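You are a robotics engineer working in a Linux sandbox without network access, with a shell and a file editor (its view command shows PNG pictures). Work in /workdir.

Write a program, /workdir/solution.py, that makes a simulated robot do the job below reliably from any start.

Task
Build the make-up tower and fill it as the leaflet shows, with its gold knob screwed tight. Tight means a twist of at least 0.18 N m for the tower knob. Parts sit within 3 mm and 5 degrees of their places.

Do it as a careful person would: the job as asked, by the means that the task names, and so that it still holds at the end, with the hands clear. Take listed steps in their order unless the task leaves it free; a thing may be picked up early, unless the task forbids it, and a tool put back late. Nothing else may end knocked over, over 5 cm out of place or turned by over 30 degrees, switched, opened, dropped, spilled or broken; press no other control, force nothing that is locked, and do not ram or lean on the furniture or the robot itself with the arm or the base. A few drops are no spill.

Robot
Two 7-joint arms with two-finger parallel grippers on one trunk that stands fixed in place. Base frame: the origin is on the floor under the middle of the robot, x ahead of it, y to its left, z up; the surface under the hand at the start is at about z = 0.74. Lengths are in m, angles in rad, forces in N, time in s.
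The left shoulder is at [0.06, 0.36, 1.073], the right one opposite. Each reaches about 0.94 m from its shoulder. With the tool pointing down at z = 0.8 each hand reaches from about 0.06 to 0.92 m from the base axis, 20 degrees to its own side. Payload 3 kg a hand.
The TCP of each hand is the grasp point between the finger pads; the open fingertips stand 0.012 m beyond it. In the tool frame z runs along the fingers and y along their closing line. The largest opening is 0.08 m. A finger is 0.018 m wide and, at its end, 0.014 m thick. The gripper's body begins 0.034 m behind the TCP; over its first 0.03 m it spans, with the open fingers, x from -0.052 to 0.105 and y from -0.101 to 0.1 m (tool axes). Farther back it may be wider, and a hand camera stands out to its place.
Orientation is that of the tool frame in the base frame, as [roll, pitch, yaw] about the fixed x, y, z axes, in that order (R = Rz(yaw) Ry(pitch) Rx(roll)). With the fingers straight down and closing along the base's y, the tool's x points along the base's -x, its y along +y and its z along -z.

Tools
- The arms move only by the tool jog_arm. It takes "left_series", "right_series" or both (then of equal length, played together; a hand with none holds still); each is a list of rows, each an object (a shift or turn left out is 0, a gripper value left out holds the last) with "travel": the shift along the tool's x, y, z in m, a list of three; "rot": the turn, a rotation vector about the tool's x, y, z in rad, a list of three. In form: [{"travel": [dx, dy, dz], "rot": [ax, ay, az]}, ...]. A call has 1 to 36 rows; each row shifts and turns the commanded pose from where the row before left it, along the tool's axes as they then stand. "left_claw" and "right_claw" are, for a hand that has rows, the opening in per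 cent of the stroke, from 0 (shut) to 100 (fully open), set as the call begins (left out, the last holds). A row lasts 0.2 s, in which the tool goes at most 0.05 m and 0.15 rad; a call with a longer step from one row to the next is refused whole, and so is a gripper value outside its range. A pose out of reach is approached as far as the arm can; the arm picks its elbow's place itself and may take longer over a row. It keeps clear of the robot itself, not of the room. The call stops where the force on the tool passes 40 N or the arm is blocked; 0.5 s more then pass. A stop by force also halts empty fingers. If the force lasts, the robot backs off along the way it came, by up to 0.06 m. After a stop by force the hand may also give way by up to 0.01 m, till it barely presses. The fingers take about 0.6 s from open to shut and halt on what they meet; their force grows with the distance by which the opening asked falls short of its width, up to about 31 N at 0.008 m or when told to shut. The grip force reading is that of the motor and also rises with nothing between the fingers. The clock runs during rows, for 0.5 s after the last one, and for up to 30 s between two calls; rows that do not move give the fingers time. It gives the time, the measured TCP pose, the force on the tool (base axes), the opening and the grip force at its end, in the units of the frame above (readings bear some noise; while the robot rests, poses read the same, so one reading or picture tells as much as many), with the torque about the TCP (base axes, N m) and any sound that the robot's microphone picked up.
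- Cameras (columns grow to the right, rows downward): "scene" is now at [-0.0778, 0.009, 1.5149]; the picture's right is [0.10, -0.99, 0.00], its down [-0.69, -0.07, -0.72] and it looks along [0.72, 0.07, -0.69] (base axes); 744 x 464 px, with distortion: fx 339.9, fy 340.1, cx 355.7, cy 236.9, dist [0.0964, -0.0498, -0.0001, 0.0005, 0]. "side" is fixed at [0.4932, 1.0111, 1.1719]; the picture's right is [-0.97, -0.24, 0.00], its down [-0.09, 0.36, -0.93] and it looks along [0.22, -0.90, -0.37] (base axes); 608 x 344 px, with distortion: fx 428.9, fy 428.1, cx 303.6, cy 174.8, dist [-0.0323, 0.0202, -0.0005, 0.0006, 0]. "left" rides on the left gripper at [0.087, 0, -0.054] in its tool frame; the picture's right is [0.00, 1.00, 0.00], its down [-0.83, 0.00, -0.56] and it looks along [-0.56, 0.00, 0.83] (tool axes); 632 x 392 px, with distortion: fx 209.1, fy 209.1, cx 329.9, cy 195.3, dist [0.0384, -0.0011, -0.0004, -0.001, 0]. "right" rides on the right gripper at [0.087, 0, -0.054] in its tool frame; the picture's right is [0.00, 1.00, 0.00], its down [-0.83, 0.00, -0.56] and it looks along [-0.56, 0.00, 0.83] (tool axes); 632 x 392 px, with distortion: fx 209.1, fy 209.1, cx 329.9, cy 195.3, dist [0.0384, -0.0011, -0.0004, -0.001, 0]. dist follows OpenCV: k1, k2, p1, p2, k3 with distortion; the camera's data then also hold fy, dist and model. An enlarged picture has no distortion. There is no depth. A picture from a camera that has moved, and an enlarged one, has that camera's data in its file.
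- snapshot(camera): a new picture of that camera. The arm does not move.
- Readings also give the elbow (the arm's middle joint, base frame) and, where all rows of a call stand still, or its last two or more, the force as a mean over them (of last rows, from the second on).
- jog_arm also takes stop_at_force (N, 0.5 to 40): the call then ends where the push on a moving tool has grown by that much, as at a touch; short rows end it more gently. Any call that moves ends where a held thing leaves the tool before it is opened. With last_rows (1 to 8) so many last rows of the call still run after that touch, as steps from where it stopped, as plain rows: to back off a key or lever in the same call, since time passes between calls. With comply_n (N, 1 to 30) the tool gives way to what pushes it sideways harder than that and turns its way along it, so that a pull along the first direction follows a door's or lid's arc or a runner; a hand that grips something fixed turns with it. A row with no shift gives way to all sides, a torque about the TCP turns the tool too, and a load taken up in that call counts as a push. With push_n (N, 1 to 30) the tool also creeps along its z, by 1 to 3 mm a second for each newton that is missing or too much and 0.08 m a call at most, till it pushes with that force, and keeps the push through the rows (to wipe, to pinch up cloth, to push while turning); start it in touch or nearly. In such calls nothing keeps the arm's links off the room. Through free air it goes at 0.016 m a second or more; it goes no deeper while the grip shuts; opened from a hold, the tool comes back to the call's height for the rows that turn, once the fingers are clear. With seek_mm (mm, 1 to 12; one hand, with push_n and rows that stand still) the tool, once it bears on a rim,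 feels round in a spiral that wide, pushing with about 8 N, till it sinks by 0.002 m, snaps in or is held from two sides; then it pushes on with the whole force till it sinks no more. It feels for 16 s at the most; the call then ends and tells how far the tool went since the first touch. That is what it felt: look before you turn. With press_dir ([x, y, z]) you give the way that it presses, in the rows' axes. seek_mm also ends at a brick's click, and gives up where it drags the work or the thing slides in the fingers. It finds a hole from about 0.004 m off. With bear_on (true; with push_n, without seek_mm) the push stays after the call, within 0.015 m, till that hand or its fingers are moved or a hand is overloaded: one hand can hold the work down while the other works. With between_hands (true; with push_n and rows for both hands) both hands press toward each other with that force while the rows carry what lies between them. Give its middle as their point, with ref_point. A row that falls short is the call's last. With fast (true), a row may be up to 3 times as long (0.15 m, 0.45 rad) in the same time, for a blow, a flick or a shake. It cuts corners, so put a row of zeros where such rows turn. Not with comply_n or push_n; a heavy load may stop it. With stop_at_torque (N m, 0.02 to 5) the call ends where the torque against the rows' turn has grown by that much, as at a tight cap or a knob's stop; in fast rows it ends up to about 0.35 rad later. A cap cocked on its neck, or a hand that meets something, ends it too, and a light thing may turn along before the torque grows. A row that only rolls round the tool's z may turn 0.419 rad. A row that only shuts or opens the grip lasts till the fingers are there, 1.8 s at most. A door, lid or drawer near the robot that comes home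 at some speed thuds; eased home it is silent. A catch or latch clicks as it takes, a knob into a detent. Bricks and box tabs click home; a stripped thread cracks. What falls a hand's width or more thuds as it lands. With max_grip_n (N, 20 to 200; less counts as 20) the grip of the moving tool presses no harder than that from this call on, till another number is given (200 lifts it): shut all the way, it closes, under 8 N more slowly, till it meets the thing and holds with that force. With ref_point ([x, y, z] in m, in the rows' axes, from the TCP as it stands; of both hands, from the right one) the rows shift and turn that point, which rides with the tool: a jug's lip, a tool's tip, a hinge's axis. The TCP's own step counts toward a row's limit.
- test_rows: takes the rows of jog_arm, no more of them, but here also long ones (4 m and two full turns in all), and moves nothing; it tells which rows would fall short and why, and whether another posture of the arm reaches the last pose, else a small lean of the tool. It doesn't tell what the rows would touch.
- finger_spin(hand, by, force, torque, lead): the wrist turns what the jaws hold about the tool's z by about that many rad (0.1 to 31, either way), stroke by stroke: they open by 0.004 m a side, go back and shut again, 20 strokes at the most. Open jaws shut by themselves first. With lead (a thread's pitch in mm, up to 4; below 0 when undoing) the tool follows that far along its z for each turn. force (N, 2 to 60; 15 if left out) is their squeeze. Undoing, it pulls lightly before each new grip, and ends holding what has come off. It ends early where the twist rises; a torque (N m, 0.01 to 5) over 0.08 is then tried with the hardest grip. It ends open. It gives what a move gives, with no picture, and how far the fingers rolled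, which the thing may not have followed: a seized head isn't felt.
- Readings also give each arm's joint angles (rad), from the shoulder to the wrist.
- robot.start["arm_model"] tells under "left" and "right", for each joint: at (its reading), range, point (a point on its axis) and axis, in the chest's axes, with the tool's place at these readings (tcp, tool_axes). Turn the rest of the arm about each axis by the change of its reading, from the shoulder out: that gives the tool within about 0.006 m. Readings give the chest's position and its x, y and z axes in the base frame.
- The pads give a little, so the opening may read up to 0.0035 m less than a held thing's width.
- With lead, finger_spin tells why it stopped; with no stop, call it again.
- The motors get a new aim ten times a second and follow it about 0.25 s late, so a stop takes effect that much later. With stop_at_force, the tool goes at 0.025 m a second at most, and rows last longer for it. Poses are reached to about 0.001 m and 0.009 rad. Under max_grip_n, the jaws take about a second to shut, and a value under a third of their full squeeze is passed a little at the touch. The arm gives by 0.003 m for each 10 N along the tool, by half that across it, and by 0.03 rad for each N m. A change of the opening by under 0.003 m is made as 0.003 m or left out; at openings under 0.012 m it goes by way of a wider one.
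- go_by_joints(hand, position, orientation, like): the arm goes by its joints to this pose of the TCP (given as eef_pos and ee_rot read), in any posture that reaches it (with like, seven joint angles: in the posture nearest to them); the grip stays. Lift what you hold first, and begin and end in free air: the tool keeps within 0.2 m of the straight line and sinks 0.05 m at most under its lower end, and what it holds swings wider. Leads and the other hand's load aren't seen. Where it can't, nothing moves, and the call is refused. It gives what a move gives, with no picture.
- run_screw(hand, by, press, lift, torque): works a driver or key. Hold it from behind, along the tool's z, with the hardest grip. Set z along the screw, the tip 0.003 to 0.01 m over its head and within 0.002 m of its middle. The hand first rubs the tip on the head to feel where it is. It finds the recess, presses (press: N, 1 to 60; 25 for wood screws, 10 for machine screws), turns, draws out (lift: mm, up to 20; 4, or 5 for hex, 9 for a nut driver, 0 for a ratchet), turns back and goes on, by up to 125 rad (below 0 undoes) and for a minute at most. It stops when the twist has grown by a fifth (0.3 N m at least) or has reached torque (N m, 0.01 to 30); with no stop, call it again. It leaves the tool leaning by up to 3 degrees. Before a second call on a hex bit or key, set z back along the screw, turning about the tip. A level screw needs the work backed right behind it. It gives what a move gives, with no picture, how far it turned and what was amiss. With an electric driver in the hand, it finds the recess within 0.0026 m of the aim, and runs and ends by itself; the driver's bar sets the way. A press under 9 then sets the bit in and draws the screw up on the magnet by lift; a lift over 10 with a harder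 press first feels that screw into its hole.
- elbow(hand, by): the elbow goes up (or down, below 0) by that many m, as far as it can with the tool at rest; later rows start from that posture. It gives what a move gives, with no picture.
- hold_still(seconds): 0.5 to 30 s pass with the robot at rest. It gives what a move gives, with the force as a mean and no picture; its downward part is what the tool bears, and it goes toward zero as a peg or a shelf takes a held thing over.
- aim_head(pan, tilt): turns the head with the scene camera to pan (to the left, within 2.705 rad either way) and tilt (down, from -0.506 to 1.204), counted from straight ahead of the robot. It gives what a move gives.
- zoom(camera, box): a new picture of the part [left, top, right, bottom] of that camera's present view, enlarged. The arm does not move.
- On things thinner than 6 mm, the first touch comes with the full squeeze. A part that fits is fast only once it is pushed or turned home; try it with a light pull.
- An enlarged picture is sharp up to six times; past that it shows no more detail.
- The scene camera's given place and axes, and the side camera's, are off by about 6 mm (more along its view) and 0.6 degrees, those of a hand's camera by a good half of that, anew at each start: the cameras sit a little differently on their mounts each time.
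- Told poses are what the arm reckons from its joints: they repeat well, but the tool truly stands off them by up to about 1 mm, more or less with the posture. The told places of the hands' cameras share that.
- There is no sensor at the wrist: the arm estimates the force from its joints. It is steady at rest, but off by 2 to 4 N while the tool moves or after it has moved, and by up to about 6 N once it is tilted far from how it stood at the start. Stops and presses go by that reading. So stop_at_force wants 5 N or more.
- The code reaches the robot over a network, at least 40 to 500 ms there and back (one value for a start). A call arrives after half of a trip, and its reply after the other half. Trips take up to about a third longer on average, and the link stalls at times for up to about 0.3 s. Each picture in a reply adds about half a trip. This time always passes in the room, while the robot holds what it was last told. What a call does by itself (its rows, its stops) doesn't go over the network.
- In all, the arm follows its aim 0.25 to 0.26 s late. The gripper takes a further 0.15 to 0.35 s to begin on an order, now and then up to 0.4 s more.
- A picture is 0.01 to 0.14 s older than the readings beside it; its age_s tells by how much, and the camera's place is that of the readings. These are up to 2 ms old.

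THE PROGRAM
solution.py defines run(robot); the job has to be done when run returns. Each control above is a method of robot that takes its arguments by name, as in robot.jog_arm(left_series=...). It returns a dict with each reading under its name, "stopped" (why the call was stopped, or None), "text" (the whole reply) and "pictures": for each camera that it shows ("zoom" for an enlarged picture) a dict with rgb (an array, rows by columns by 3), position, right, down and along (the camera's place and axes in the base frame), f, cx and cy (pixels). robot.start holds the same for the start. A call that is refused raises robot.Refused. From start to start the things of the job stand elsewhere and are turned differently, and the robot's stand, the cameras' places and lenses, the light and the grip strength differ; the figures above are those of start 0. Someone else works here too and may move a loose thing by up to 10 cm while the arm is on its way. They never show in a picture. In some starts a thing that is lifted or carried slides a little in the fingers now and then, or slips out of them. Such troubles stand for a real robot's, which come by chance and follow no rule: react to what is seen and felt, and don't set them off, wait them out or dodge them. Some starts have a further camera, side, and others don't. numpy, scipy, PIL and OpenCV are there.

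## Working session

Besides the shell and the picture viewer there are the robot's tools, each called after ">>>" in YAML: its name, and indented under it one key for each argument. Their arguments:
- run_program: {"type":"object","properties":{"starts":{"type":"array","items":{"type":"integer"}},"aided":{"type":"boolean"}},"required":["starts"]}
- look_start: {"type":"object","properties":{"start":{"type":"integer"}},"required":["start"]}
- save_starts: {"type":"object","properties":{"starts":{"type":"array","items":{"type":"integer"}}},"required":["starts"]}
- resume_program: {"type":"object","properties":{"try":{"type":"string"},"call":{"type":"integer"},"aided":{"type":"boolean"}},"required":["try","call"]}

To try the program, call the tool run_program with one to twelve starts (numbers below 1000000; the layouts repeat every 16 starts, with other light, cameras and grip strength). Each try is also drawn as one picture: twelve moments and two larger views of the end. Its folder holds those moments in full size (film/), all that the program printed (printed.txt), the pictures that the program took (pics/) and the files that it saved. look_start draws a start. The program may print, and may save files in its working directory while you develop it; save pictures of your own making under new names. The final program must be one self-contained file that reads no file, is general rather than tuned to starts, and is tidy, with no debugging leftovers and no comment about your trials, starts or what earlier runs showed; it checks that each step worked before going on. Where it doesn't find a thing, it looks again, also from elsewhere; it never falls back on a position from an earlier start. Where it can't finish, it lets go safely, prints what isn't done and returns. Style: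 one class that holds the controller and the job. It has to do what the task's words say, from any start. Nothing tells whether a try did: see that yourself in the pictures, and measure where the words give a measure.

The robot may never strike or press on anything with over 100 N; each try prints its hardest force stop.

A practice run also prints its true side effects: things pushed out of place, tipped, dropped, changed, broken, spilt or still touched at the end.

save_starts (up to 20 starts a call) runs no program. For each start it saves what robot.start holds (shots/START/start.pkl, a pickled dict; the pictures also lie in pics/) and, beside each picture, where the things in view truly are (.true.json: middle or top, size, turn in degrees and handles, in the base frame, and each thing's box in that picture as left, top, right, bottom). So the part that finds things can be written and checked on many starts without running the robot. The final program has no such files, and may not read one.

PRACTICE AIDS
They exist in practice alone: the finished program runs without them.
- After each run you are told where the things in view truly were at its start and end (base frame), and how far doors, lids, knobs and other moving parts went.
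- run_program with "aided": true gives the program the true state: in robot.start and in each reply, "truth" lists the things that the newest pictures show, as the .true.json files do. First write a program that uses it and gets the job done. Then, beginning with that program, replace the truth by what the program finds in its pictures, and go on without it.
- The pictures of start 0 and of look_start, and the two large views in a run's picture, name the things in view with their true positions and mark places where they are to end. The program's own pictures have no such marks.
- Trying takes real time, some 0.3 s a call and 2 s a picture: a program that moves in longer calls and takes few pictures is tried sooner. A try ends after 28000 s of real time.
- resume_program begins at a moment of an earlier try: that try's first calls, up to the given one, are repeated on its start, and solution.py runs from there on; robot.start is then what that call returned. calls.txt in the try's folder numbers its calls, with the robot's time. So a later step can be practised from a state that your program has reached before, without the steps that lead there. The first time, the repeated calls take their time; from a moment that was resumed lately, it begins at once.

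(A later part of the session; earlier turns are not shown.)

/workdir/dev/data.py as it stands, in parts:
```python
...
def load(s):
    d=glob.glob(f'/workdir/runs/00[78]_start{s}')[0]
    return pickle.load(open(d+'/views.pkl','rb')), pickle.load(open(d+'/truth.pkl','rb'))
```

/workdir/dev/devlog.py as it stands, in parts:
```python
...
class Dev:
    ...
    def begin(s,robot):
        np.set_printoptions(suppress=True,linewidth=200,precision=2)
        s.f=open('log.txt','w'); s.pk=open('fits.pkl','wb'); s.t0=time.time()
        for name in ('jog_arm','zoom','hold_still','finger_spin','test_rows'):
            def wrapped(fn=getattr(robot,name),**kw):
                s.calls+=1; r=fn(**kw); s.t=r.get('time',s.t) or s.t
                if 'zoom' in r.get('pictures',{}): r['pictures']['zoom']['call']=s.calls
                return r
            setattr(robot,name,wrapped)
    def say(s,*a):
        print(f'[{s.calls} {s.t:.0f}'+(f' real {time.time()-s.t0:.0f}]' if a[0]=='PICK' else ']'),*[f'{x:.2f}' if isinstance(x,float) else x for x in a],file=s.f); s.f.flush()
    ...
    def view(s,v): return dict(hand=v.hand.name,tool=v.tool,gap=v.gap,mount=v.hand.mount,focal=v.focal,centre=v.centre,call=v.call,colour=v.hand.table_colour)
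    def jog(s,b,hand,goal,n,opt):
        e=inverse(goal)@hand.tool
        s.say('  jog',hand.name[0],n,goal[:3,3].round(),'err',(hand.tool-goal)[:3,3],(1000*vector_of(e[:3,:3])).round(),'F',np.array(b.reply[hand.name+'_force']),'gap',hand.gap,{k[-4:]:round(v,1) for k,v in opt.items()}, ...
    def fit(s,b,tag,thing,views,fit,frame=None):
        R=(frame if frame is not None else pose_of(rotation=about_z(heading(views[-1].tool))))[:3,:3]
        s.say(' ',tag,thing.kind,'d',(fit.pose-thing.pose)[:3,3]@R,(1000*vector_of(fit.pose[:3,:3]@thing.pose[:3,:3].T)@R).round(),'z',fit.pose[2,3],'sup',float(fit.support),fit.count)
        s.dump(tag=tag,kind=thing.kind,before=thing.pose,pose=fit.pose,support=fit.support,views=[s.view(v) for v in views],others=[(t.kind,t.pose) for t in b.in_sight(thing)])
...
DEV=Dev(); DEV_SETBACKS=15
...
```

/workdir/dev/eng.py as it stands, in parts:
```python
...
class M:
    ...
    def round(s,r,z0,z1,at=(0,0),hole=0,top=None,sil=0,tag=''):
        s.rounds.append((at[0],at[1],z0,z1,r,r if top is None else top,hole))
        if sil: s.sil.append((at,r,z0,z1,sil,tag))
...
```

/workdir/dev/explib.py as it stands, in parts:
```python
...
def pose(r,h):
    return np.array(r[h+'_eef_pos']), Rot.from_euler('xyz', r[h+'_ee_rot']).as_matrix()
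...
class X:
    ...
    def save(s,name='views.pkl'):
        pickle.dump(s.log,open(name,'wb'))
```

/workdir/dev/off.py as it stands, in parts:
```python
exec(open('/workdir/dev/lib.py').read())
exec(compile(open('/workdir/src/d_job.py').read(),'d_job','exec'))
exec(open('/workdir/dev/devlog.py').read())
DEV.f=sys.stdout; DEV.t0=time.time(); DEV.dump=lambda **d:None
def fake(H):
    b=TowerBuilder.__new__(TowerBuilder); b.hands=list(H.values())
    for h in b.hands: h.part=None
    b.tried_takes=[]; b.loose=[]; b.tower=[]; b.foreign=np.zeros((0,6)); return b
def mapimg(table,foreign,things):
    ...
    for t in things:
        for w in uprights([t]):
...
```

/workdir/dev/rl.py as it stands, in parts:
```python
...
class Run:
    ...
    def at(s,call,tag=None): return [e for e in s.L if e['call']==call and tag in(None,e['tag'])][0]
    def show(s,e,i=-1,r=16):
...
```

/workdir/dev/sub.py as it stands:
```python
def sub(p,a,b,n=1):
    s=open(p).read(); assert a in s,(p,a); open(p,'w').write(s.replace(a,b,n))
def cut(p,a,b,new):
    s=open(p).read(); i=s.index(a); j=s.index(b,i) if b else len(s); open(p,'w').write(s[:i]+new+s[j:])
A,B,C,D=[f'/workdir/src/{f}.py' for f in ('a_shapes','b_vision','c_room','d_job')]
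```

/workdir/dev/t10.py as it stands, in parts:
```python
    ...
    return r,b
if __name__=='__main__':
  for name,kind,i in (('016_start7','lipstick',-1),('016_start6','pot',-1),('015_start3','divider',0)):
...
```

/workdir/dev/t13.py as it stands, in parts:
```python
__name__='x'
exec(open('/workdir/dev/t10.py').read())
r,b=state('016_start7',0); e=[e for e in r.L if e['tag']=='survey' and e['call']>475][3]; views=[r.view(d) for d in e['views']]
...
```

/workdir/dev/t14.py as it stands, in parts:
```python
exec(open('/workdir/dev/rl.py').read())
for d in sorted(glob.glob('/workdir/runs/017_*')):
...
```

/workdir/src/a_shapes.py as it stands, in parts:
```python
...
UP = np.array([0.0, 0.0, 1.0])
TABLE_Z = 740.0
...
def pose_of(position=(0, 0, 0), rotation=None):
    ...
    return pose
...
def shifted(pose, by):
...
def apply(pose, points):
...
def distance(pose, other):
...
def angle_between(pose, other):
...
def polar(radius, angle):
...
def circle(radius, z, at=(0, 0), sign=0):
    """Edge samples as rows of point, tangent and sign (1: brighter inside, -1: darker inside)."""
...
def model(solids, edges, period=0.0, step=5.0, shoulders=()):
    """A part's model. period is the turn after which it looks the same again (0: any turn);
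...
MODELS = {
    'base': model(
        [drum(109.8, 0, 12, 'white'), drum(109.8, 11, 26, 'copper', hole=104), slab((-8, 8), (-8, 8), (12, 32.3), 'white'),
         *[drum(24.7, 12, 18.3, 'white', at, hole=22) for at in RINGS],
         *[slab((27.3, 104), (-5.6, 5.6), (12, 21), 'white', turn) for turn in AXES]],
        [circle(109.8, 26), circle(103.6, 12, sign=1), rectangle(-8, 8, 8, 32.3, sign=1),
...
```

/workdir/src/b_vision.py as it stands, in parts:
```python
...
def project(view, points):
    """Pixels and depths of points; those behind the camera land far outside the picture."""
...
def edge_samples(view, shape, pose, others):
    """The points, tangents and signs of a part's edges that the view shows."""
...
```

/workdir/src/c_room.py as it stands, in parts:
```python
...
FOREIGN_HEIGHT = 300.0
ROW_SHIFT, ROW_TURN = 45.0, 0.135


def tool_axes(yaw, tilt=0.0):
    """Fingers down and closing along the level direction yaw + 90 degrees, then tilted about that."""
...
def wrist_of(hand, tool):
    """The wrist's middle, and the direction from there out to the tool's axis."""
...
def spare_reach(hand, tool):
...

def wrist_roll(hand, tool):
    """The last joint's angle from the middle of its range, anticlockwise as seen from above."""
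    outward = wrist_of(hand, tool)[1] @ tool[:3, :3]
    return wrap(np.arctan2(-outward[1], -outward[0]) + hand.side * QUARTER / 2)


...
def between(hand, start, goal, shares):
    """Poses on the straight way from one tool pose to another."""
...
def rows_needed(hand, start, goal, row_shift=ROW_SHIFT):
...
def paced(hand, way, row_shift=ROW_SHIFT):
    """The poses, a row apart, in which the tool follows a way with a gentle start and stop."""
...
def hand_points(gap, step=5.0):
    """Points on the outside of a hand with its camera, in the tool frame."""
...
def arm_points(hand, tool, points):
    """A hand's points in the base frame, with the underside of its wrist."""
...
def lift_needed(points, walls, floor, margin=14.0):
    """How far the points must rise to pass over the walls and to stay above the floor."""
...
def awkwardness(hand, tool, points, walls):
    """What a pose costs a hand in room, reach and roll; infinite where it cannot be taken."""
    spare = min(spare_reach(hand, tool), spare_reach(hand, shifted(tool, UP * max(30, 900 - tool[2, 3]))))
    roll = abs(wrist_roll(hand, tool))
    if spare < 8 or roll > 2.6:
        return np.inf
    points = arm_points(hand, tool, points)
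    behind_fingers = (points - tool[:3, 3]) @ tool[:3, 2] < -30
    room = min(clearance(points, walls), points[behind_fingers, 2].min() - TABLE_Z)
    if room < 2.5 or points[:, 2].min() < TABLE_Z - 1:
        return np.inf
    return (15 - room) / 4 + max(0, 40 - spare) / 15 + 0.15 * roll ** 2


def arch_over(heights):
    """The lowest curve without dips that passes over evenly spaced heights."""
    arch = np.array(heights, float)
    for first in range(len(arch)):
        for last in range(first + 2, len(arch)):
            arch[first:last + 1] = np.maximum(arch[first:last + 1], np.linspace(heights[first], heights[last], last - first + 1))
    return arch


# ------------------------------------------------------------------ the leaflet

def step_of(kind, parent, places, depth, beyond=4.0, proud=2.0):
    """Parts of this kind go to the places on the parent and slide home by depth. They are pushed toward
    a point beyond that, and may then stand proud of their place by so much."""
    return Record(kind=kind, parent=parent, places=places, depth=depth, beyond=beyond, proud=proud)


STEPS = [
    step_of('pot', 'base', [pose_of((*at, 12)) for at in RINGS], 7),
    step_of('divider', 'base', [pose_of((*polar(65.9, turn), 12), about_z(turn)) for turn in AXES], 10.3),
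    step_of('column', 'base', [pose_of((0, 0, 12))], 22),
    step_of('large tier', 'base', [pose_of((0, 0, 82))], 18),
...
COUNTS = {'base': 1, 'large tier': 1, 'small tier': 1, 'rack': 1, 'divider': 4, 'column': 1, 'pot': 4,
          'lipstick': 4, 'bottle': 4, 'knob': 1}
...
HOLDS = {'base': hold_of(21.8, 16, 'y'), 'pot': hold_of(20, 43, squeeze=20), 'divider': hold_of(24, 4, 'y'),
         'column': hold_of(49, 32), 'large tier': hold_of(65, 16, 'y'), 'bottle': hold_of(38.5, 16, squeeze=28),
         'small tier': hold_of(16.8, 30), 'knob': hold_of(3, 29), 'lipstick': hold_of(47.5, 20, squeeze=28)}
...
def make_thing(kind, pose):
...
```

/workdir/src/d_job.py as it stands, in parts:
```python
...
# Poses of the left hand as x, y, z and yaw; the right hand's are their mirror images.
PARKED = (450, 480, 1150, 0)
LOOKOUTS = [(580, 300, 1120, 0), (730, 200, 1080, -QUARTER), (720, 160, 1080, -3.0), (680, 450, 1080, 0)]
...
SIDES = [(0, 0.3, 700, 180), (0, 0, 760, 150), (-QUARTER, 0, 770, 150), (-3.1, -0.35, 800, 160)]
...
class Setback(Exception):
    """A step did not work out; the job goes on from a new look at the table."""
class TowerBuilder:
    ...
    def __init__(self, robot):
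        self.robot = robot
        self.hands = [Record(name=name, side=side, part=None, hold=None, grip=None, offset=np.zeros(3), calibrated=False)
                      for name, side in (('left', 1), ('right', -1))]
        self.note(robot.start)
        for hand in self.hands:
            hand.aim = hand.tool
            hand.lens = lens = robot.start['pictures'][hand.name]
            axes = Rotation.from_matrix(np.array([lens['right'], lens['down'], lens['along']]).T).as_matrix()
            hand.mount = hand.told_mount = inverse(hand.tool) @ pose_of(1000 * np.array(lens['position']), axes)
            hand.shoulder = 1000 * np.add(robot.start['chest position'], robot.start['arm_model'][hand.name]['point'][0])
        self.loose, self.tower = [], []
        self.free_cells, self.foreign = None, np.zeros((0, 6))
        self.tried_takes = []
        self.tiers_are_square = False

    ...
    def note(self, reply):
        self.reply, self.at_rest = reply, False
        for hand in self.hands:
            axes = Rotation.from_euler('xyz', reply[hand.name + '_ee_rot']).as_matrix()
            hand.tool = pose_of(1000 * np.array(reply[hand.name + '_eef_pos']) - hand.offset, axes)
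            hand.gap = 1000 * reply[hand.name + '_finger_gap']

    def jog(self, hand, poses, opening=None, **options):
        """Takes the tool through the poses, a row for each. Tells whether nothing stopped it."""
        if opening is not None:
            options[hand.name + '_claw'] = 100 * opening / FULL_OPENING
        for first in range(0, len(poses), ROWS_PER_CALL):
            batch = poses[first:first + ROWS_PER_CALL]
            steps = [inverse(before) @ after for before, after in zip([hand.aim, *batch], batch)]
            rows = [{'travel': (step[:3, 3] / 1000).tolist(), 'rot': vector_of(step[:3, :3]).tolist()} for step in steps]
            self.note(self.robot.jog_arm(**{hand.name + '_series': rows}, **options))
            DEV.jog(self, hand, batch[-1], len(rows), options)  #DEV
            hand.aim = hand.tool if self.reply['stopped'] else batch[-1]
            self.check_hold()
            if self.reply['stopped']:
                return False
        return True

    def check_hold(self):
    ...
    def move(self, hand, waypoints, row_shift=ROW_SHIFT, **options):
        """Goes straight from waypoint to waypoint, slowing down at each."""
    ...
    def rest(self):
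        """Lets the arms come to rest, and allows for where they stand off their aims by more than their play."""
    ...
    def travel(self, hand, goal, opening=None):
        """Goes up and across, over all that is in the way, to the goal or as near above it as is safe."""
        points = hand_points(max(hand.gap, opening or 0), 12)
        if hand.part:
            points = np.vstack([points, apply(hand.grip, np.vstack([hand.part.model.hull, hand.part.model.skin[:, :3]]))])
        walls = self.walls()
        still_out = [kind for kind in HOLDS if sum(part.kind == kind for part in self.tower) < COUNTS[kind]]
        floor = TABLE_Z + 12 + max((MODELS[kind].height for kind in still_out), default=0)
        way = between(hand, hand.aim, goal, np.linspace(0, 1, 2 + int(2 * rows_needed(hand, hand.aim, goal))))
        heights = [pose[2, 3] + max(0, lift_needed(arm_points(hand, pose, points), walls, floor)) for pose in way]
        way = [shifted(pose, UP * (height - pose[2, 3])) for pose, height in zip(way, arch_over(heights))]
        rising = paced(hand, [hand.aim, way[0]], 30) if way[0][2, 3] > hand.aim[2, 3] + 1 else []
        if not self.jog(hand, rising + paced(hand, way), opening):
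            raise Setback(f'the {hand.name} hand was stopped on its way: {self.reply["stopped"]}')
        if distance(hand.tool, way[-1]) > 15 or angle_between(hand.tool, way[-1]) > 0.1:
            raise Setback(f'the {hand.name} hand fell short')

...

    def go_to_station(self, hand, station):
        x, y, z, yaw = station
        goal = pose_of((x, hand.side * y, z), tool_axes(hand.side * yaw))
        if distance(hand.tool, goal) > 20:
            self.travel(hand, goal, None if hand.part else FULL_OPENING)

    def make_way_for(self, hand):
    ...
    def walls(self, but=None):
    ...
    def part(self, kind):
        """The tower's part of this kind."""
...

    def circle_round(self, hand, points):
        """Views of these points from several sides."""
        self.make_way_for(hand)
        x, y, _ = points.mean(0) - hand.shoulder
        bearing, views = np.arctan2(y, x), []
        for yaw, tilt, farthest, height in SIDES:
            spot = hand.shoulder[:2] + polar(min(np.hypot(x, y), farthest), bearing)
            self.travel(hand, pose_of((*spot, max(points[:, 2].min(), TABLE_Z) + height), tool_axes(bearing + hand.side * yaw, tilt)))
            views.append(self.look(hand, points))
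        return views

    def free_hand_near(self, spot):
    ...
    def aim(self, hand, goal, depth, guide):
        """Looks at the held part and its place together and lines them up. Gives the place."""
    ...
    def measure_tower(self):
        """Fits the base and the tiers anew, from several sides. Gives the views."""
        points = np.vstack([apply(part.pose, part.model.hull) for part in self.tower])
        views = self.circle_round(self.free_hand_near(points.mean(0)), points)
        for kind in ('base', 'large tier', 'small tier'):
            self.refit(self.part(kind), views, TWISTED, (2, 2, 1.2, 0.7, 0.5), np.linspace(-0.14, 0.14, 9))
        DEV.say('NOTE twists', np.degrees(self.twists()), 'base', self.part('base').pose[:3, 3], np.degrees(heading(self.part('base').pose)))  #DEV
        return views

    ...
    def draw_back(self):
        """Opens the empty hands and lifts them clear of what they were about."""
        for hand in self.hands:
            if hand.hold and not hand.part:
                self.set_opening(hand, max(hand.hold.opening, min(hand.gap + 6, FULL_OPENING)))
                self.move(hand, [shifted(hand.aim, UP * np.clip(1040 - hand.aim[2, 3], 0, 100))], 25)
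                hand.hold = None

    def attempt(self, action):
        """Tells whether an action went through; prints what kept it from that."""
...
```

```bash
cd /workdir; python - <<'E'
exec(open('dev/sub.py').read())
sub(C,'''def wrist_roll(hand, tool):''','''def within_reach(hand, tool):
    """The pose, drawn in toward the shoulder as far as it takes to reach it."""
    inward = (hand.shoulder - tool[:3, 3]) * [1, 1, 0]
    for _ in range(3):
        tool = shifted(tool, inward / np.linalg.norm(inward) * max(0, LEAST_SPARE_REACH - spare_reach(hand, tool)))
    return tool


def wrist_roll(hand, tool):''')
sub(C,'''ROW_SHIFT, ROW_TURN = 45.0, 0.135
''','''ROW_SHIFT, ROW_TURN = 45.0, 0.135
LEAST_SPARE_REACH = 8.0
''')
sub(C,'if spare < 8 or roll','if spare < LEAST_SPARE_REACH or roll')
sub(D,'''            hand.aim = hand.tool if self.reply['stopped'] else batch[-1]
            self.check_hold()
            if self.reply['stopped']:
                return False
''','''            self.hindrance = self.reply['stopped'] or ('out of reach' if 'out of reach' in self.reply['text'] else None)
            hand.aim = hand.tool if self.hindrance else batch[-1]
            self.check_hold()
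            if self.hindrance:
                return False
''')
sub(D,'''        self.tried_takes = []
''','''        self.tried_takes, self.hindrance = [], None
''')
sub(D,'''            hand.gap = 1000 * reply[hand.name + '_finger_gap']
''','''            hand.gap, hand.elbow = 1000 * reply[hand.name + '_finger_gap'], 1000 * np.array(reply[hand.name + '_elbow'])
''')
cut(D,'''        points = hand_points(max(hand.gap, opening or 0), 12)''','''    def go_to_station''','''        points = [hand_points(gap, 12) for gap in {hand.gap, opening or hand.gap}]
        if hand.part:
            points += [apply(hand.grip, hand.part.model.hull), apply(hand.grip, hand.part.model.skin[:, :3])]
        still_out = [kind for kind in HOLDS if sum(part.kind == kind for part in self.tower) < COUNTS[kind]]
        floor = TABLE_Z + 12 + max((MODELS[kind].height for kind in still_out), default=0)
        way = way_over(hand, goal, np.vstack(points), self.walls(), floor)
        rising = paced(hand, [hand.aim, way[0]], 30) if distance(hand.aim, way[0]) > 1 else []
        if not self.jog(hand, rising + paced(hand, way), opening):
            raise Setback(f'the {hand.name} hand was stopped on its way: {self.hindrance}')
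        if distance(hand.tool, way[-1]) > 15 or angle_between(hand.tool, way[-1]) > 0.1:
            raise Setback(f'the {hand.name} hand fell short')
        self.raise_elbow(hand)

    def raise_elbow(self, hand):
        """Brings back up an elbow that has drifted sideways, where it could meet a wall."""
        x, y, _ = wrist_of(hand, hand.tool)[0] - hand.shoulder
        if abs((hand.elbow - hand.shoulder)[:2] @ [-y, x]) > 60 * np.hypot(x, y):
            DEV.elbow(self, hand, 'before')  #DEV
            self.note(self.robot.elbow(hand=hand.name, by=0.2))
            DEV.elbow(self, hand, 'after')  #DEV

    def lower(self, hand, goal):
        """Goes over the goal and then down to it, feeling for anything in the way."""
        above = shifted(goal, UP * max(0, hand.aim[2, 3] - goal[2, 3]))
        if not self.move(hand, [above, goal], 12, stop_at_force=9):
            raise Setback(f'the {hand.name} hand was stopped on its way down: {self.hindrance}')

''')
sub(C,'''    return arch

''','''    return arch


def way_over(hand, goal, points, walls, floor):
    """Tool poses from above the hand's aim to above the goal that keep in reach and the points over the walls."""
    way = between(hand, hand.aim, goal, np.linspace(0, 1, 2 + int(2 * rows_needed(hand, hand.aim, goal))))
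    for _ in range(4):
        heights = [pose[2, 3] + max(0, lift_needed(arm_points(hand, pose, points), walls, floor)) for pose in way]
        way = [shifted(pose, UP * (height - pose[2, 3])) for pose, height in zip(way, arch_over(heights))]
        if all(spare_reach(hand, pose) > LEAST_SPARE_REACH - 4 for pose in way[1:]):
            break
        way[1:] = [within_reach(hand, pose) for pose in way[1:]]
    return way

''')
sub(D,'PARKED = (450, 480, 1150, 0)','PARKED = (440, 380, 1150, 0)')
sub(D,'''    def circle_round(self, hand, points):
        """Views of these points from several sides."""
        self.make_way_for(hand)
        x, y, _ = points.mean(0) - hand.shoulder
        bearing, views = np.arctan2(y, x), []
        for yaw, tilt, farthest, height in SIDES:
            spot = hand.shoulder[:2] + polar(min(np.hypot(x, y), farthest), bearing)
            self.travel(hand, pose_of((*spot, max(points[:, 2].min(), TABLE_Z) + height), tool_axes(bearing + hand.side * yaw, tilt)))
''','''    def circle_round(self, hand, points, stand_off=0):
        """Views of these points from several sides, with the hand so far back from their middle."""
        self.make_way_for(hand)
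        x, y, _ = points.mean(0) - hand.shoulder
        bearing, views = np.arctan2(y, x), []
        for yaw, tilt, farthest, height in SIDES:
            spot = [x, y] - polar(stand_off, bearing + hand.side * yaw)
            spot = hand.shoulder[:2] + spot * min(1, farthest / np.linalg.norm(spot))
            self.travel(hand, pose_of((*spot, max(points[:, 2].min(), TABLE_Z) + height), tool_axes(bearing + hand.side * yaw, tilt)))
''')
sub(D,"self.circle_round(self.free_hand_near(points.mean(0)), points)\n        for kind","self.circle_round(self.free_hand_near(points.mean(0)), points, 130)\n        for kind")
sub(D,'''                hand.hold = None
''','''                hand.hold = None
        self.rest()
''')
sub('dev/devlog.py',"'finger_spin','test_rows')","'finger_spin','test_rows','elbow')")
sub('dev/devlog.py',"b.reply['stopped'] or '')\n","b.reply['stopped'] or '')\n        if 'blocked' in b.reply['text'] or 'out of reach' in b.reply['text']: s.say('NOTE',b.reply['text'].replace(chr(10),' | '))\n    def elbow(s,b,hand,tag): s.say('  elbow',tag,hand.name[0],hand.elbow.round(),np.array(b.reply[hand.name+'_joint angles']),(hand.tool-hand.aim)[:3,3],b.reply['stopped'] or '')\n")
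E
grep -n -A75 "^\[2[78][0-9] .*PICK divider" runs/017_start38/log.txt | sed -n 1,110p | cut -c1-200
```

```text
259:[281 418 real 605] PICK divider left [676. 470. 748.] -> [591.  33. 752.] h 24 y leans 0.00 0.01 tools 0.00 0.01 cost 3.35 tilt 0.00 yaws 0.56 -0.00
260-[282 422]   jog l 14 [638. 529. 867.] err [ 0.93  0.04 -0.08] [7. 0. 5.] F [ 0.6 -0.7  0.3] gap 16.00 {'claw': 20.0} 
261-[285 424]   jog l 4 [676. 470. 867.] err [-0.04 -0.01 -0.08] [ 3. -1.  3.] F [-0.2  2.6  1.9] gap 16.00 {'claw': 20.0} 
262-[288 425]   refit divider d [-0.38 -0.16  1.01] [-1.  0.  2.] z 749.01 sup 0.95 141
263-[289 430]   jog l 10 [675. 470. 785.] err [ 0.11 -0.2  -0.17] [ 2. -1.  5.] F [-1.5 -1.2  2.1] gap 16.00 {'orce': 9} 
264-[291 431]   refit divider d [ 0.08 -0.21 -0.46] [ 1.  1. -3.] z 748.55 sup 0.95 137
265-[292 432]   jog l 1 [675. 470. 785.] err [ 0.01 -0.2   0.13] [ 2. -1.  5.] F [-1.4 -1.   2.3] gap 4.00 {'ip_n': 200, 'claw': 0.0} 
266-[293 435]   jog l 18 [590.  33. 891.] err [ 77.77 399.48   0.78] [   2.    8. -515.] F [-2.  -0.9  1. ] gap 0.00 {} stopped in row 8 (left hand): the held thing left the tool; the commanded pose i
267-[293 435] SETBACK the divider has slipped out of the fingers
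268-[294 436]   jog l 1 [668. 432. 892.] err [ 0.   0.5 -0.3] [-0.  2. -0.] F [-1.9 -0.6  1.7] gap 16.00 {'claw': 20.0} 
269-[295 438]   jog l 7 [668. 432. 992.] err [ 0.5  0.5 -0.5] [-0.  2. -0.] F [-1.5  0.1 -1.6] gap 16.00 {} 
270-[296 440]   jog r 7 [ 580. -300. 1120.] err [-0.2   0.56  0.32] [2. 3. 0.] F [ 1.2  0.2 -0.8] gap 80.00 {'claw': 100.0} 
271-[297 442]   jog l 7 [ 580.  300. 1120.] err [ 0.3   0.7  -0.86] [-4. -2. -2.] F [-1.3  0.6  1.6] gap 80.00 {'claw': 100.0} 
272-[302 443] survey tower 0.50 0.70 1.7 lar73/70 (73/67) sma63/84 (62/83) rac55/96 (54/96) div[ 0.62 -0.35 -0.21 -0.34] col75/96 (75/94) lip60/83 lip48/79 lip46/77 lip32/69 (32/68) bot68/88 bot68/88 
273-[302 443 real 640] PICK divider left [676. 470. 748.] -> [592.  34. 753.] h 24 y leans 0.00 0.00 tools 0.00 0.00 cost 3.71 tilt 0.00 yaws -2.58 -0.01
274-[303 458]   jog r 7 [ 450. -480. 1150.] err [-0.8  -0.54  0.42] [-2.  2.  0.] F [ 0.3 -1.6  0.3] gap 80.00 {'claw': 100.0} 
275-[304 463]   jog l 22 [638. 529. 867.] err [0.32 0.25 0.06] [ 2. -1.  4.] F [-1.4  0.3  1.5] gap 16.00 {'claw': 20.0} 
276-[307 466]   jog l 4 [676. 470. 867.] err [ 0.32 -0.14 -0.5 ] [ 3. -1.  1.] F [-1.5  1.3  0.9] gap 16.00 {'claw': 20.0} 
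277-[309 467]   around divider [676. 470.] -0.23
278-[309 467] SETBACK a divider has been moved
279-[310 468]   jog l 1 [676. 470. 867.] err [ 0.12 -0.34  0.2 ] [ 3. -1.  1.] F [-1.8  1.   0.9] gap 22.00 {'claw': 27.5} 
280-[311 470]   jog l 7 [676. 470. 967.] err [ 0.22 -0.04  0.4 ] [ 3. -1.  1.] F [-1.7  0.4 -0.2] gap 22.00 {} 
281-[312 472]   jog r 7 [ 580. -300. 1120.] err [-0.4   0.36 -0.18] [2. 3. 0.] F [ 1.1 -0.6  1.1] gap 80.00 {'claw': 100.0} 
282-[313 477]   jog l 22 [ 580.  300. 1120.] err [ 0.5   0.   -0.56] [-4. -3. -4.] F [-0.4  2.2 -0.9] gap 80.00 {'claw': 100.0} 
283-[318 478] survey tower 0.71 0.72 0.3 lar73/73 (73/70) sma63/83 (62/84) rac70/57 (51/60) div[ 0.66 -0.3  -0.2  -0.45] col75/95 (74/95) lip58/82 lip48/80 lip41/76 lip38/67 (37/68) bot71/91 bot70/89 
284-[318 478 real 677] PICK divider left [673. 474. 747.] -> [592.  34. 753.] h 24 y leans 0.00 0.00 tools 0.00 0.00 cost 6.33 tilt 0.00 yaws 0.56 -0.01
285-[319 494]   jog r 7 [ 450. -480. 1150.] err [-0.2  -0.14  0.22] [-2.  0. -2.] F [-0.2 -0.9  1.7] gap 80.00 {'claw': 100.0} 
286-[320 497]   jog l 10 [636. 533. 867.] err [0.07 0.48 0.57] [2. 4. 5.] F [-1.6  0.6  1.1] gap 16.50 {'claw': 20.0} 
287-[323 500]   jog l 4 [673. 474. 867.] err [ 1.04 -0.16  0.2 ] [-2.  4. -4.] F [-1.8  1.   1.3] gap 16.50 {'claw': 20.0} 
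288-[326 501]   refit divider d [1.46 3.27 0.19] [-0. -0.  9.] z 747.67 sup 0.60 140
289-[327 505]   jog l 10 [673. 478. 784.] err [ 0.3  -0.21 -0.53] [-1.  4. -3.] F [-0.3  0.1  1.6] gap 16.50 {'orce': 9} 
290-[329 506]   refit divider d [-0.07  0.11  0.19] [-0. -0. -1.] z 747.86 sup 0.62 137
291-[330 508]   jog l 1 [673. 478. 784.] err [ 0.1  -0.11 -0.43] [-1.  4. -3.] F [-0.5  0.5  0.6] gap 4.00 {'ip_n': 200, 'claw': 0.0} 
292-[331 512]   jog l 19 [592.  34. 890.] err [ 0.36 -0.25  0.05] [ 4. -1. -2.] F [-1.   0.8  1.1] gap 4.00 {} 
293-[334 513]   refit base d [-0.65 -0.64 -0.95] [ 1. -1.  6.] z 739.98 sup 0.72 294
294-[335 513]   grip divider d [-0.37 -0.11  1.27] [-2. 17.  0.] z 855.73 sup 0.99 76
295-[335 513]     near 0.99 moved 1.11
296-[336 518]   jog l 11 [592.  33. 801.] err [ 0.37  0.06 -0.12] [5. 0. 3.] F [-0.8 -0.5  2. ] gap 4.00 {'orce': 9} 
297-[338 519]   grip divider d [-0.03 -0.06  0.68] [-2.  7. -3.] z 766.04 sup 0.99 76
298-[338 519]     near 0.96 moved 0.69
299-[338 519]   refit base d [-0.12  0.24  0.31] [ 0. -0.  0.] z 740.29 sup 0.54 152
300-[339 520]   jog l 1 [591.  33. 801.] err [ 0.51 -0.34  0.99] [-3.  1.  3.] F [-0.8  0.3  1.3] gap 4.00 {} 
301-[340 523]   jog l 11 [591.  33. 784.] err [ 0.71 -0.24  3.49] [1. 2. 3.] F [ 0.4 -0.6  8.9] gap 4.00 {'orce': 10} 
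302-[340 523]  PRESS divider [ 0.63 -0.26 -0.51] [-1.  2. -3.] F [ 0.4 -0.6  8.9]
303-[341 524]   jog l 1 [591.  33. 787.] err [ 0.61 -0.34  0.  ] [-3.  2.  3.] F [-0.7 -0.4  3. ] gap 4.00 {} 
304-[342 525]   jog l 1 [591.  33. 787.] err [ 0.61 -0.54  1.  ] [-3.  2.  3.] F [-0.4 -0.3  2.7] gap 16.00 {'claw': 20.0} 
305-[343 527]   jog l 6 [591.  33. 867.] err [ 0.01 -0.34  0.91] [-3.  2.  3.] F [-0.9  0.8  0.3] gap 16.00 {} 
306-[345 528]   refit divider d [ 0.96 -0.26 -0.22] [12. -3. -3.] z 751.95 sup 0.94 71
307-[345 528 real 724] PICK column right [ 928. -268.  738.] -> [657.  33. 752.] h 49 None leans 0.00 0.00 tools 0.60 0.60 cost 9.82 tilt 0.60 yaws 2.94 2.36
308-[346 532]   jog l 15 [ 450.  480. 1150.] err [ 0.2   0.7  -0.16] [-0.  2.  2.] F [-1.1 -0.4  0.5] gap 80.00 {'claw': 100.0} 
309-[347 538]   jog r 29 [ 927. -268.  870.] err [-0.4   0.24 -0.43] [ 3. -2.  0.] F [-0.3  1.4  2.4] gap 41.00 {'claw': 51.2} 
310-[349 539]   around lipstick [ 796. -262.] 0.14
311-[349 539]   around bottle [ 777. -202.] -0.17
312-[349 539] SETBACK a bottle has been moved
313-[350 540]   jog l 1 [ 450.  480. 1150.] err [0.4  0.4  0.34] [-1. -2.  2.] F [-1.4  0.9  0.2] gap 80.00 {'claw': 100.0} 
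314-[351 541]   jog l 1 [ 450.  480. 1150.] err [0.4  0.4  0.34] [-1. -2.  2.] F [-1.5  0.8  0.5] gap 80.00 {} 
315-[352 542]   jog r 1 [ 927. -268.  869.] err [-0.13  0.   -0.41] [ 2. -2.  1.] F [0.4 0.1 2.6] gap 47.00 {'claw': 58.8} 
316-[353 544]   jog r 7 [ 927. -268.  969.] err [-0.13  0.5  -0.41] [ 4. -2.  1.] F [-0.2 -1.1  2.7] gap 47.00 {} 
317-[354 551]   jog r 29 [ 580. -300. 1120.] err [-0.1   0.06  0.52] [-2. -2. -2.] F [0.5 0.3 1.5] gap 80.00 {'claw': 100.0} 
318-[355 553]   jog l 7 [ 580.  300. 1120.] err [0.6  0.1  0.54] [-2. -0.  2.] F [-1.5  1.4  0.7] gap 80.00 {'claw': 100.0} 
319-[360 554] survey tower 0.60 0.71 1.1 lar73/77 (73/75) sma61/84 (61/84) rac69/100 (69/100) div[-0.34 -0.32 -0.23 -0.45] col77/96 (73/96) lip64/85 lip49/81 lip48/75 lip34/70 (32/69) bot69/91 bot68/8
320-[360 554 real 758] PICK column right [ 928. -267.  738.] -> [658.  34. 752.] h 49 None leans 0.01 0.00 tools 0.81 0.80 cost 12.07 tilt 0.80 yaws 2.67 2.09
321-[361 569]   jog l 7 [ 450.  480. 1150.] err [-0.4   0.3  -0.16] [ 2. -2.  2.] F [-0.4 -0.4  1.6] gap 80.00 {'claw': 100.0} 
322-[362 576]   jog r 28 [ 927. -267.  869.] err [-0.34  0.09 -0.53] [-1.  0.  1.] F [ 0.5 -0.2  5.7] gap 41.00 {'claw': 51.2} 
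323-[364 576]   around small tier [ 895. -138.] 0.08
324-[364 576]   around lipstick [ 868. -299.] 0.05
325-[364 576]   around lipstick [ 797. -262.] -0.18
326-[364 576] SETBACK a lipstick has been moved
327-[365 578]   jog r 1 [ 927. -267.  869.] err [-0.25  0.29 -0.21] [0. 0. 1.] F [0.5 0.3 5.3] gap 47.00 {'claw': 58.8} 
328-[366 580]   jog r 7 [ 927. -267.  969.] err [ 0.25  0.29 -0.41] [0. 0. 1.] F [-0.6 -0.2  3.9] gap 47.00 {} 
329-[367 586]   jog r 28 [ 580. -300. 1120.] err [0.9  0.66 0.12] [-2. -0.  1.] F [ 0.4 -0.3  0.7] gap 80.00 {'claw': 100.0} 
330-[368 588]   jog l 7 [ 580.  300. 1120.] err [ 0.4   0.   -0.06] [-2. -0.  2.] F [-1.4  0.7  1.4] gap 80.00 {'claw': 100.0} 
331-[373 589] survey tower 0.64 0.63 0.6 lar73/72 (73/70) sma62/80 (62/80) rac68/100 (66/100) div[-0.34 -0.31 -0.17 -0.3 ] col78/97 (75/98) lip57/86 lip51/76 lip47/77 lip36/74 (35/69) bot68/88 bot65/9
332-[373 589 real 799] PICK column right [ 928. -268.  738.] -> [658.  34. 752.] h 49 None leans 0.01 0.00 tools 0.61 0.60 cost 12.53 tilt 0.60 yaws 2.93 2.35
333-[374 605]   jog l 7 [ 450.  480. 1150.] err [-0.3  -0.2   0.34] [ 2. -3.  2.] F [-0.1 -0.2  0.3] gap 80.00 {'claw': 100.0} 
334-[375 611]   jog r 29 [ 928. -267.  870.] err [-0.71 -0.76  0.52] [-4.  1. -2.] F [1.5 0.4 2.9] gap 41.00 {'claw': 51.2} 
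```

```bash
cd /workdir; cat > dev/t15.py <<'E'
exec(open('/workdir/dev/t10.py').read().split("if __name__")[0])
r=Run('017_start38'); ims=[]
for call in (349,364,377):
    e=[e for e in r.L if e['tag']=='state' and e['call']==call][0]
    sv=[x for x in r.L if x['tag']=='survey' and x['call']<call][-1]; vd=[v for v in sv['views'] if v['hand']=='right'][0]
    j=json.load(open(r.pic[call].replace('.png','.json')))
    v=r.view(dict(vd,tool=e['hands'][1][0],gap=41,focal=j['f'],centre=np.array([j['cx'],j['cy']])-.5,call=call)); im=v.rgb.copy()
    things=[make_thing(*t) for t in e['loose']+e['tower']]
    for t in things[:len(e['loose'])]:
        P,T,sg=edge_samples(v,t.model,t.pose,[o for o in things if o is not t])
        for u in project(v,P)[0]: cv2.circle(im,tuple(np.round(u*16).astype(int)),12,(0,255,255),-1,cv2.LINE_AA,4)
    ims.append(im); print(im.shape)
h=max(i.shape[0] for i in ims)
Image.fromarray(np.hstack([np.pad(i,((0,h-i.shape[0]),(0,0),(0,0))) for i in ims[:2]])).save('/workdir/pics/t15.png')
E
python dev/t15.py; grep -h " around " runs/017_*/log.txt | awk '{print $4,$NF}' | sort | awk '$2<0' | head -50
```

```text
(389, 632, 3)
(389, 632, 3)
(389, 632, 3)
bottle -0.07
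bottle -0.17
bottle -0.19
column -0.08
divider -0.03
divider -0.23
lipstick -0.17
lipstick -0.18
lipstick -0.22
pot -0.01
pot -0.03
pot -0.04
pot -0.12
pot -0.25
```

View /workdir/pics/t15.png

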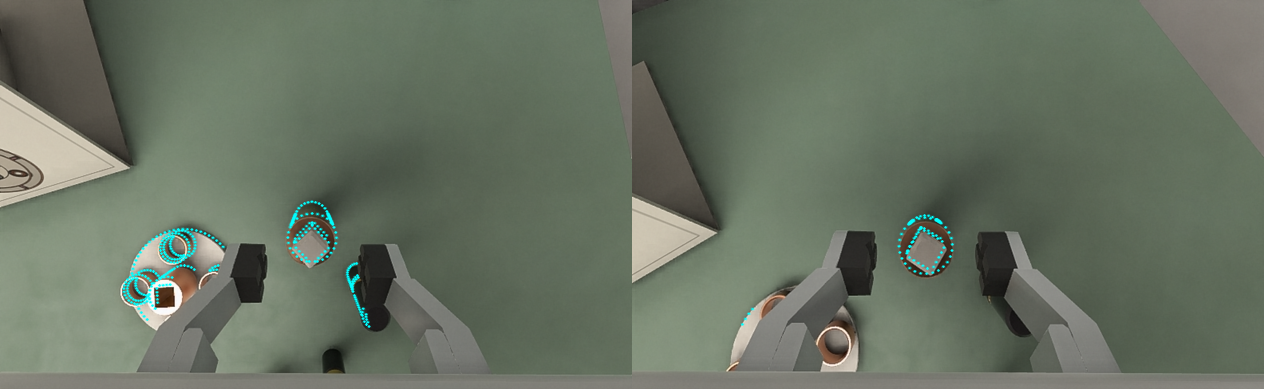

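```bash
cd /workdir; grep -h calibrated runs/017_*/log.txt | cut -c1-120 | head -30; grep "refit column" runs/017_start38/log.txt; grep -A32 "PICK lipstick" runs/017_start39/log.txt | tail -n +100 | grep -v "jog" | cut -c1-170 | head -50
```

```text
[22 25] calibrated left 0.94 [778.65 111.05 740.72] [ 1.2   0.   -2.43]
[35 49] calibrated right 0.92 [778.6 110.9 740.1] [1.91 0.55 0.55]
[22 26] calibrated left 0.90 [767.97 -69.01 740.09] [0.91 1.38 0.41]
[35 51] calibrated right 0.91 [768.22 -70.2  739.78] [ 2.42  1.69 -1.15]
[22 30] calibrated left 0.93 [759.89  53.38 740.03] [-0.51 -3.93 -4.13]
[35 56] calibrated right 0.92 [759.73  53.76 739.93] [4.08 1.73 2.22]
[22 26] calibrated left 0.92 [777.85 -75.05 740.03] [-1.84 -0.64  2.84]
[35 51] calibrated right 0.93 [777.91 -74.76 740.32] [-0.44  4.62 -1.56]
[22 26] calibrated left 0.92 [662.85  10.03 739.53] [0.63 1.66 6.52]
[35 50] calibrated right 0.91 [663.22  10.47 740.32] [-0.55  0.33 -2.35]
[22 26] calibrated left 0.91 [785.74  75.92 740.06] [-5.85  1.86  6.13]
[35 51] calibrated right 0.93 [786.35  75.06 739.08] [-1.43  1.45 -2.02]
[22 29] calibrated left 0.92 [768.88 128.14 740.56] [-1.47 -1.1  -2.86]
[35 56] calibrated right 0.92 [769.47 129.57 740.25] [0.32 1.58 1.59]
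[22 30] calibrated left 0.30 [823.16 -25.25 738.18] [3.99 1.97 5.08]
[44 65] calibrated left 0.92 [819.97 -22.43 739.52] [3.08 1.77 5.17]
[57 92] calibrated right 0.93 [820.11 -22.1  740.05] [ 1.47  3.11 -3.35]
[22 33] calibrated left 0.92 [802.58  47.98 739.72] [-2.66 -3.38  1.89]
[35 61] calibrated right 0.93 [802.85  48.11 739.94] [-0.21  4.47 -0.6 ]
[22 26] calibrated left 0.93 [794.19 -92.07 740.42] [ 2.11  3.26 -3.68]
[35 50] calibrated right 0.92 [794.46 -91.69 739.83] [ 3.37  0.67 -6.55]
[22 26] calibrated left 0.92 [801.99  -1.17 740.61] [ 0.61  3.27 -6.43]
[35 51] calibrated right 0.92 [801.51  -0.81 739.4 ] [-5.43  4.86  3.36]
[22 25] calibrated left 0.90 [810.48  15.76 739.37] [ 1.53  0.42 -1.07]
[35 48] calibrated right 0.93 [810.97  16.44 740.13] [ 2.62  0.57 -7.31]
[391 644]   refit column d [-2.67  0.78  1.32] [  3.  -0. -27.] z 739.53 sup 0.92 98
[394 650]   refit column d [ 0.17 -0.39  0.09] [ 2.  0. -3.] z 739.62 sup 0.99 72
[410 672]   refit column d [ 0.06 -0.04  0.04] [  1. -13.  -7.] z 752.25 sup 0.90 104
--
[661 1215 real 1765] PICK lipstick right [ 648. -301.  740.] -> [693.  91. 889.] h 47.50 None leans 0.00 0.00 tools 0.00 0.00 cost 2.07 tilt 0.00 yaws 0.78 -0.02
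[665 1218]   refit lipstick d [ 0.51 -0.06 -0.1 ] [-0. -1.  0.] z 739.50 sup 0.95 130
[668 1222]   refit lipstick d [-0.45 -0.28  0.31] [ 0. -0.  0.] z 739.81 sup 0.92 126
[673 1230]   refit small tier d [-0.11 -0.1  -0.2 ] [ 0. -1.  2.] z 883.85 sup 0.90 271
[674 1230]   grip lipstick d [0.03 0.16 0.02] [ 3. -1. -0.] z 949.03 sup 0.94 112
[674 1230]     near 0.94 moved 0.16
[677 1235]   grip lipstick d [ 0.34  0.07 -0.05] [ 2. -5. -0.] z 903.25 sup 0.91 100
[677 1235]     near 0.93 moved 0.24
[677 1235]   refit small tier d [ 0.34 -0.   -0.12] [0. 1. 1.] z 883.73 sup 0.90 136
[679 1239]  PRESS lipstick [ 0.21  0.66 -0.03] [ 1. -0.  4.] F [-0.8  -0.21  3.1 ]
[684 1244]   refit lipstick d [ 0.9   0.12 -0.34] [-4. -6.  0.] z 888.30 sup 0.88 113
[685 1249] SETBACK the right hand was stopped on its way: stopped in row 17 (right hand): the arm was blocked; the commanded pose is now the measured one
[694 1256] survey tower 0.47 0.57 1.9 rac47/100 (47/100) div[-0.23 -0.18 -0.4  -0.53] missing {}
[695 1261] SETBACK the right hand was stopped on its way: stopped in row 7 (right hand): the arm was blocked; the commanded pose is now the measured one
[701 1264] survey tower 0.54 0.56 1.5 rac49/100 (49/100) div[-0.23 -0.25 -0.41 -0.57] missing {}
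```

```bash
cd /workdir; cat > dev/t16.py <<'E'
exec(open('/workdir/dev/rl.py').read())
import sys
ims=[]
for spec in sys.argv[1:]:
    name,calls=spec.split(':'); r=Run(name)
    for c in calls.split(','):
        e=r.at(int(c),'grip'); 
        for pose in (e['before'],e['pose']):
            im=r.show(dict(e,pose=pose)); v=r.view(e['views'][0]); px=project(v,apply(e['before'],MODELS[e['kind']].hull))[0]
            lo=np.maximum(px.min(0)-40,0).astype(int); hi=(px.max(0)+40).astype(int); im=im[lo[1]:hi[1],lo[0]:hi[0]]
            s=min(300/im.shape[1],380/im.shape[0]); im=cv2.resize(im,None,fx=s,fy=s); im=np.pad(im,((0,381-im.shape[0]),(0,301-im.shape[1]),(0,0)))
            cv2.putText(im,f'{name[-2:]}:{c}',(2,14),0,0.5,(255,255,0)); ims.append(im)
while len(ims)%4: ims.append(0*ims[0])
Image.fromarray(np.vstack([np.hstack(ims[i:i+4]) for i in range(0,len(ims),4)])).save('/workdir/pics/t16.png')
E
python dev/t16.py 017_start39:550,616,625 017_start44:697,712 017_start35:121
```

```text
(no output)
```

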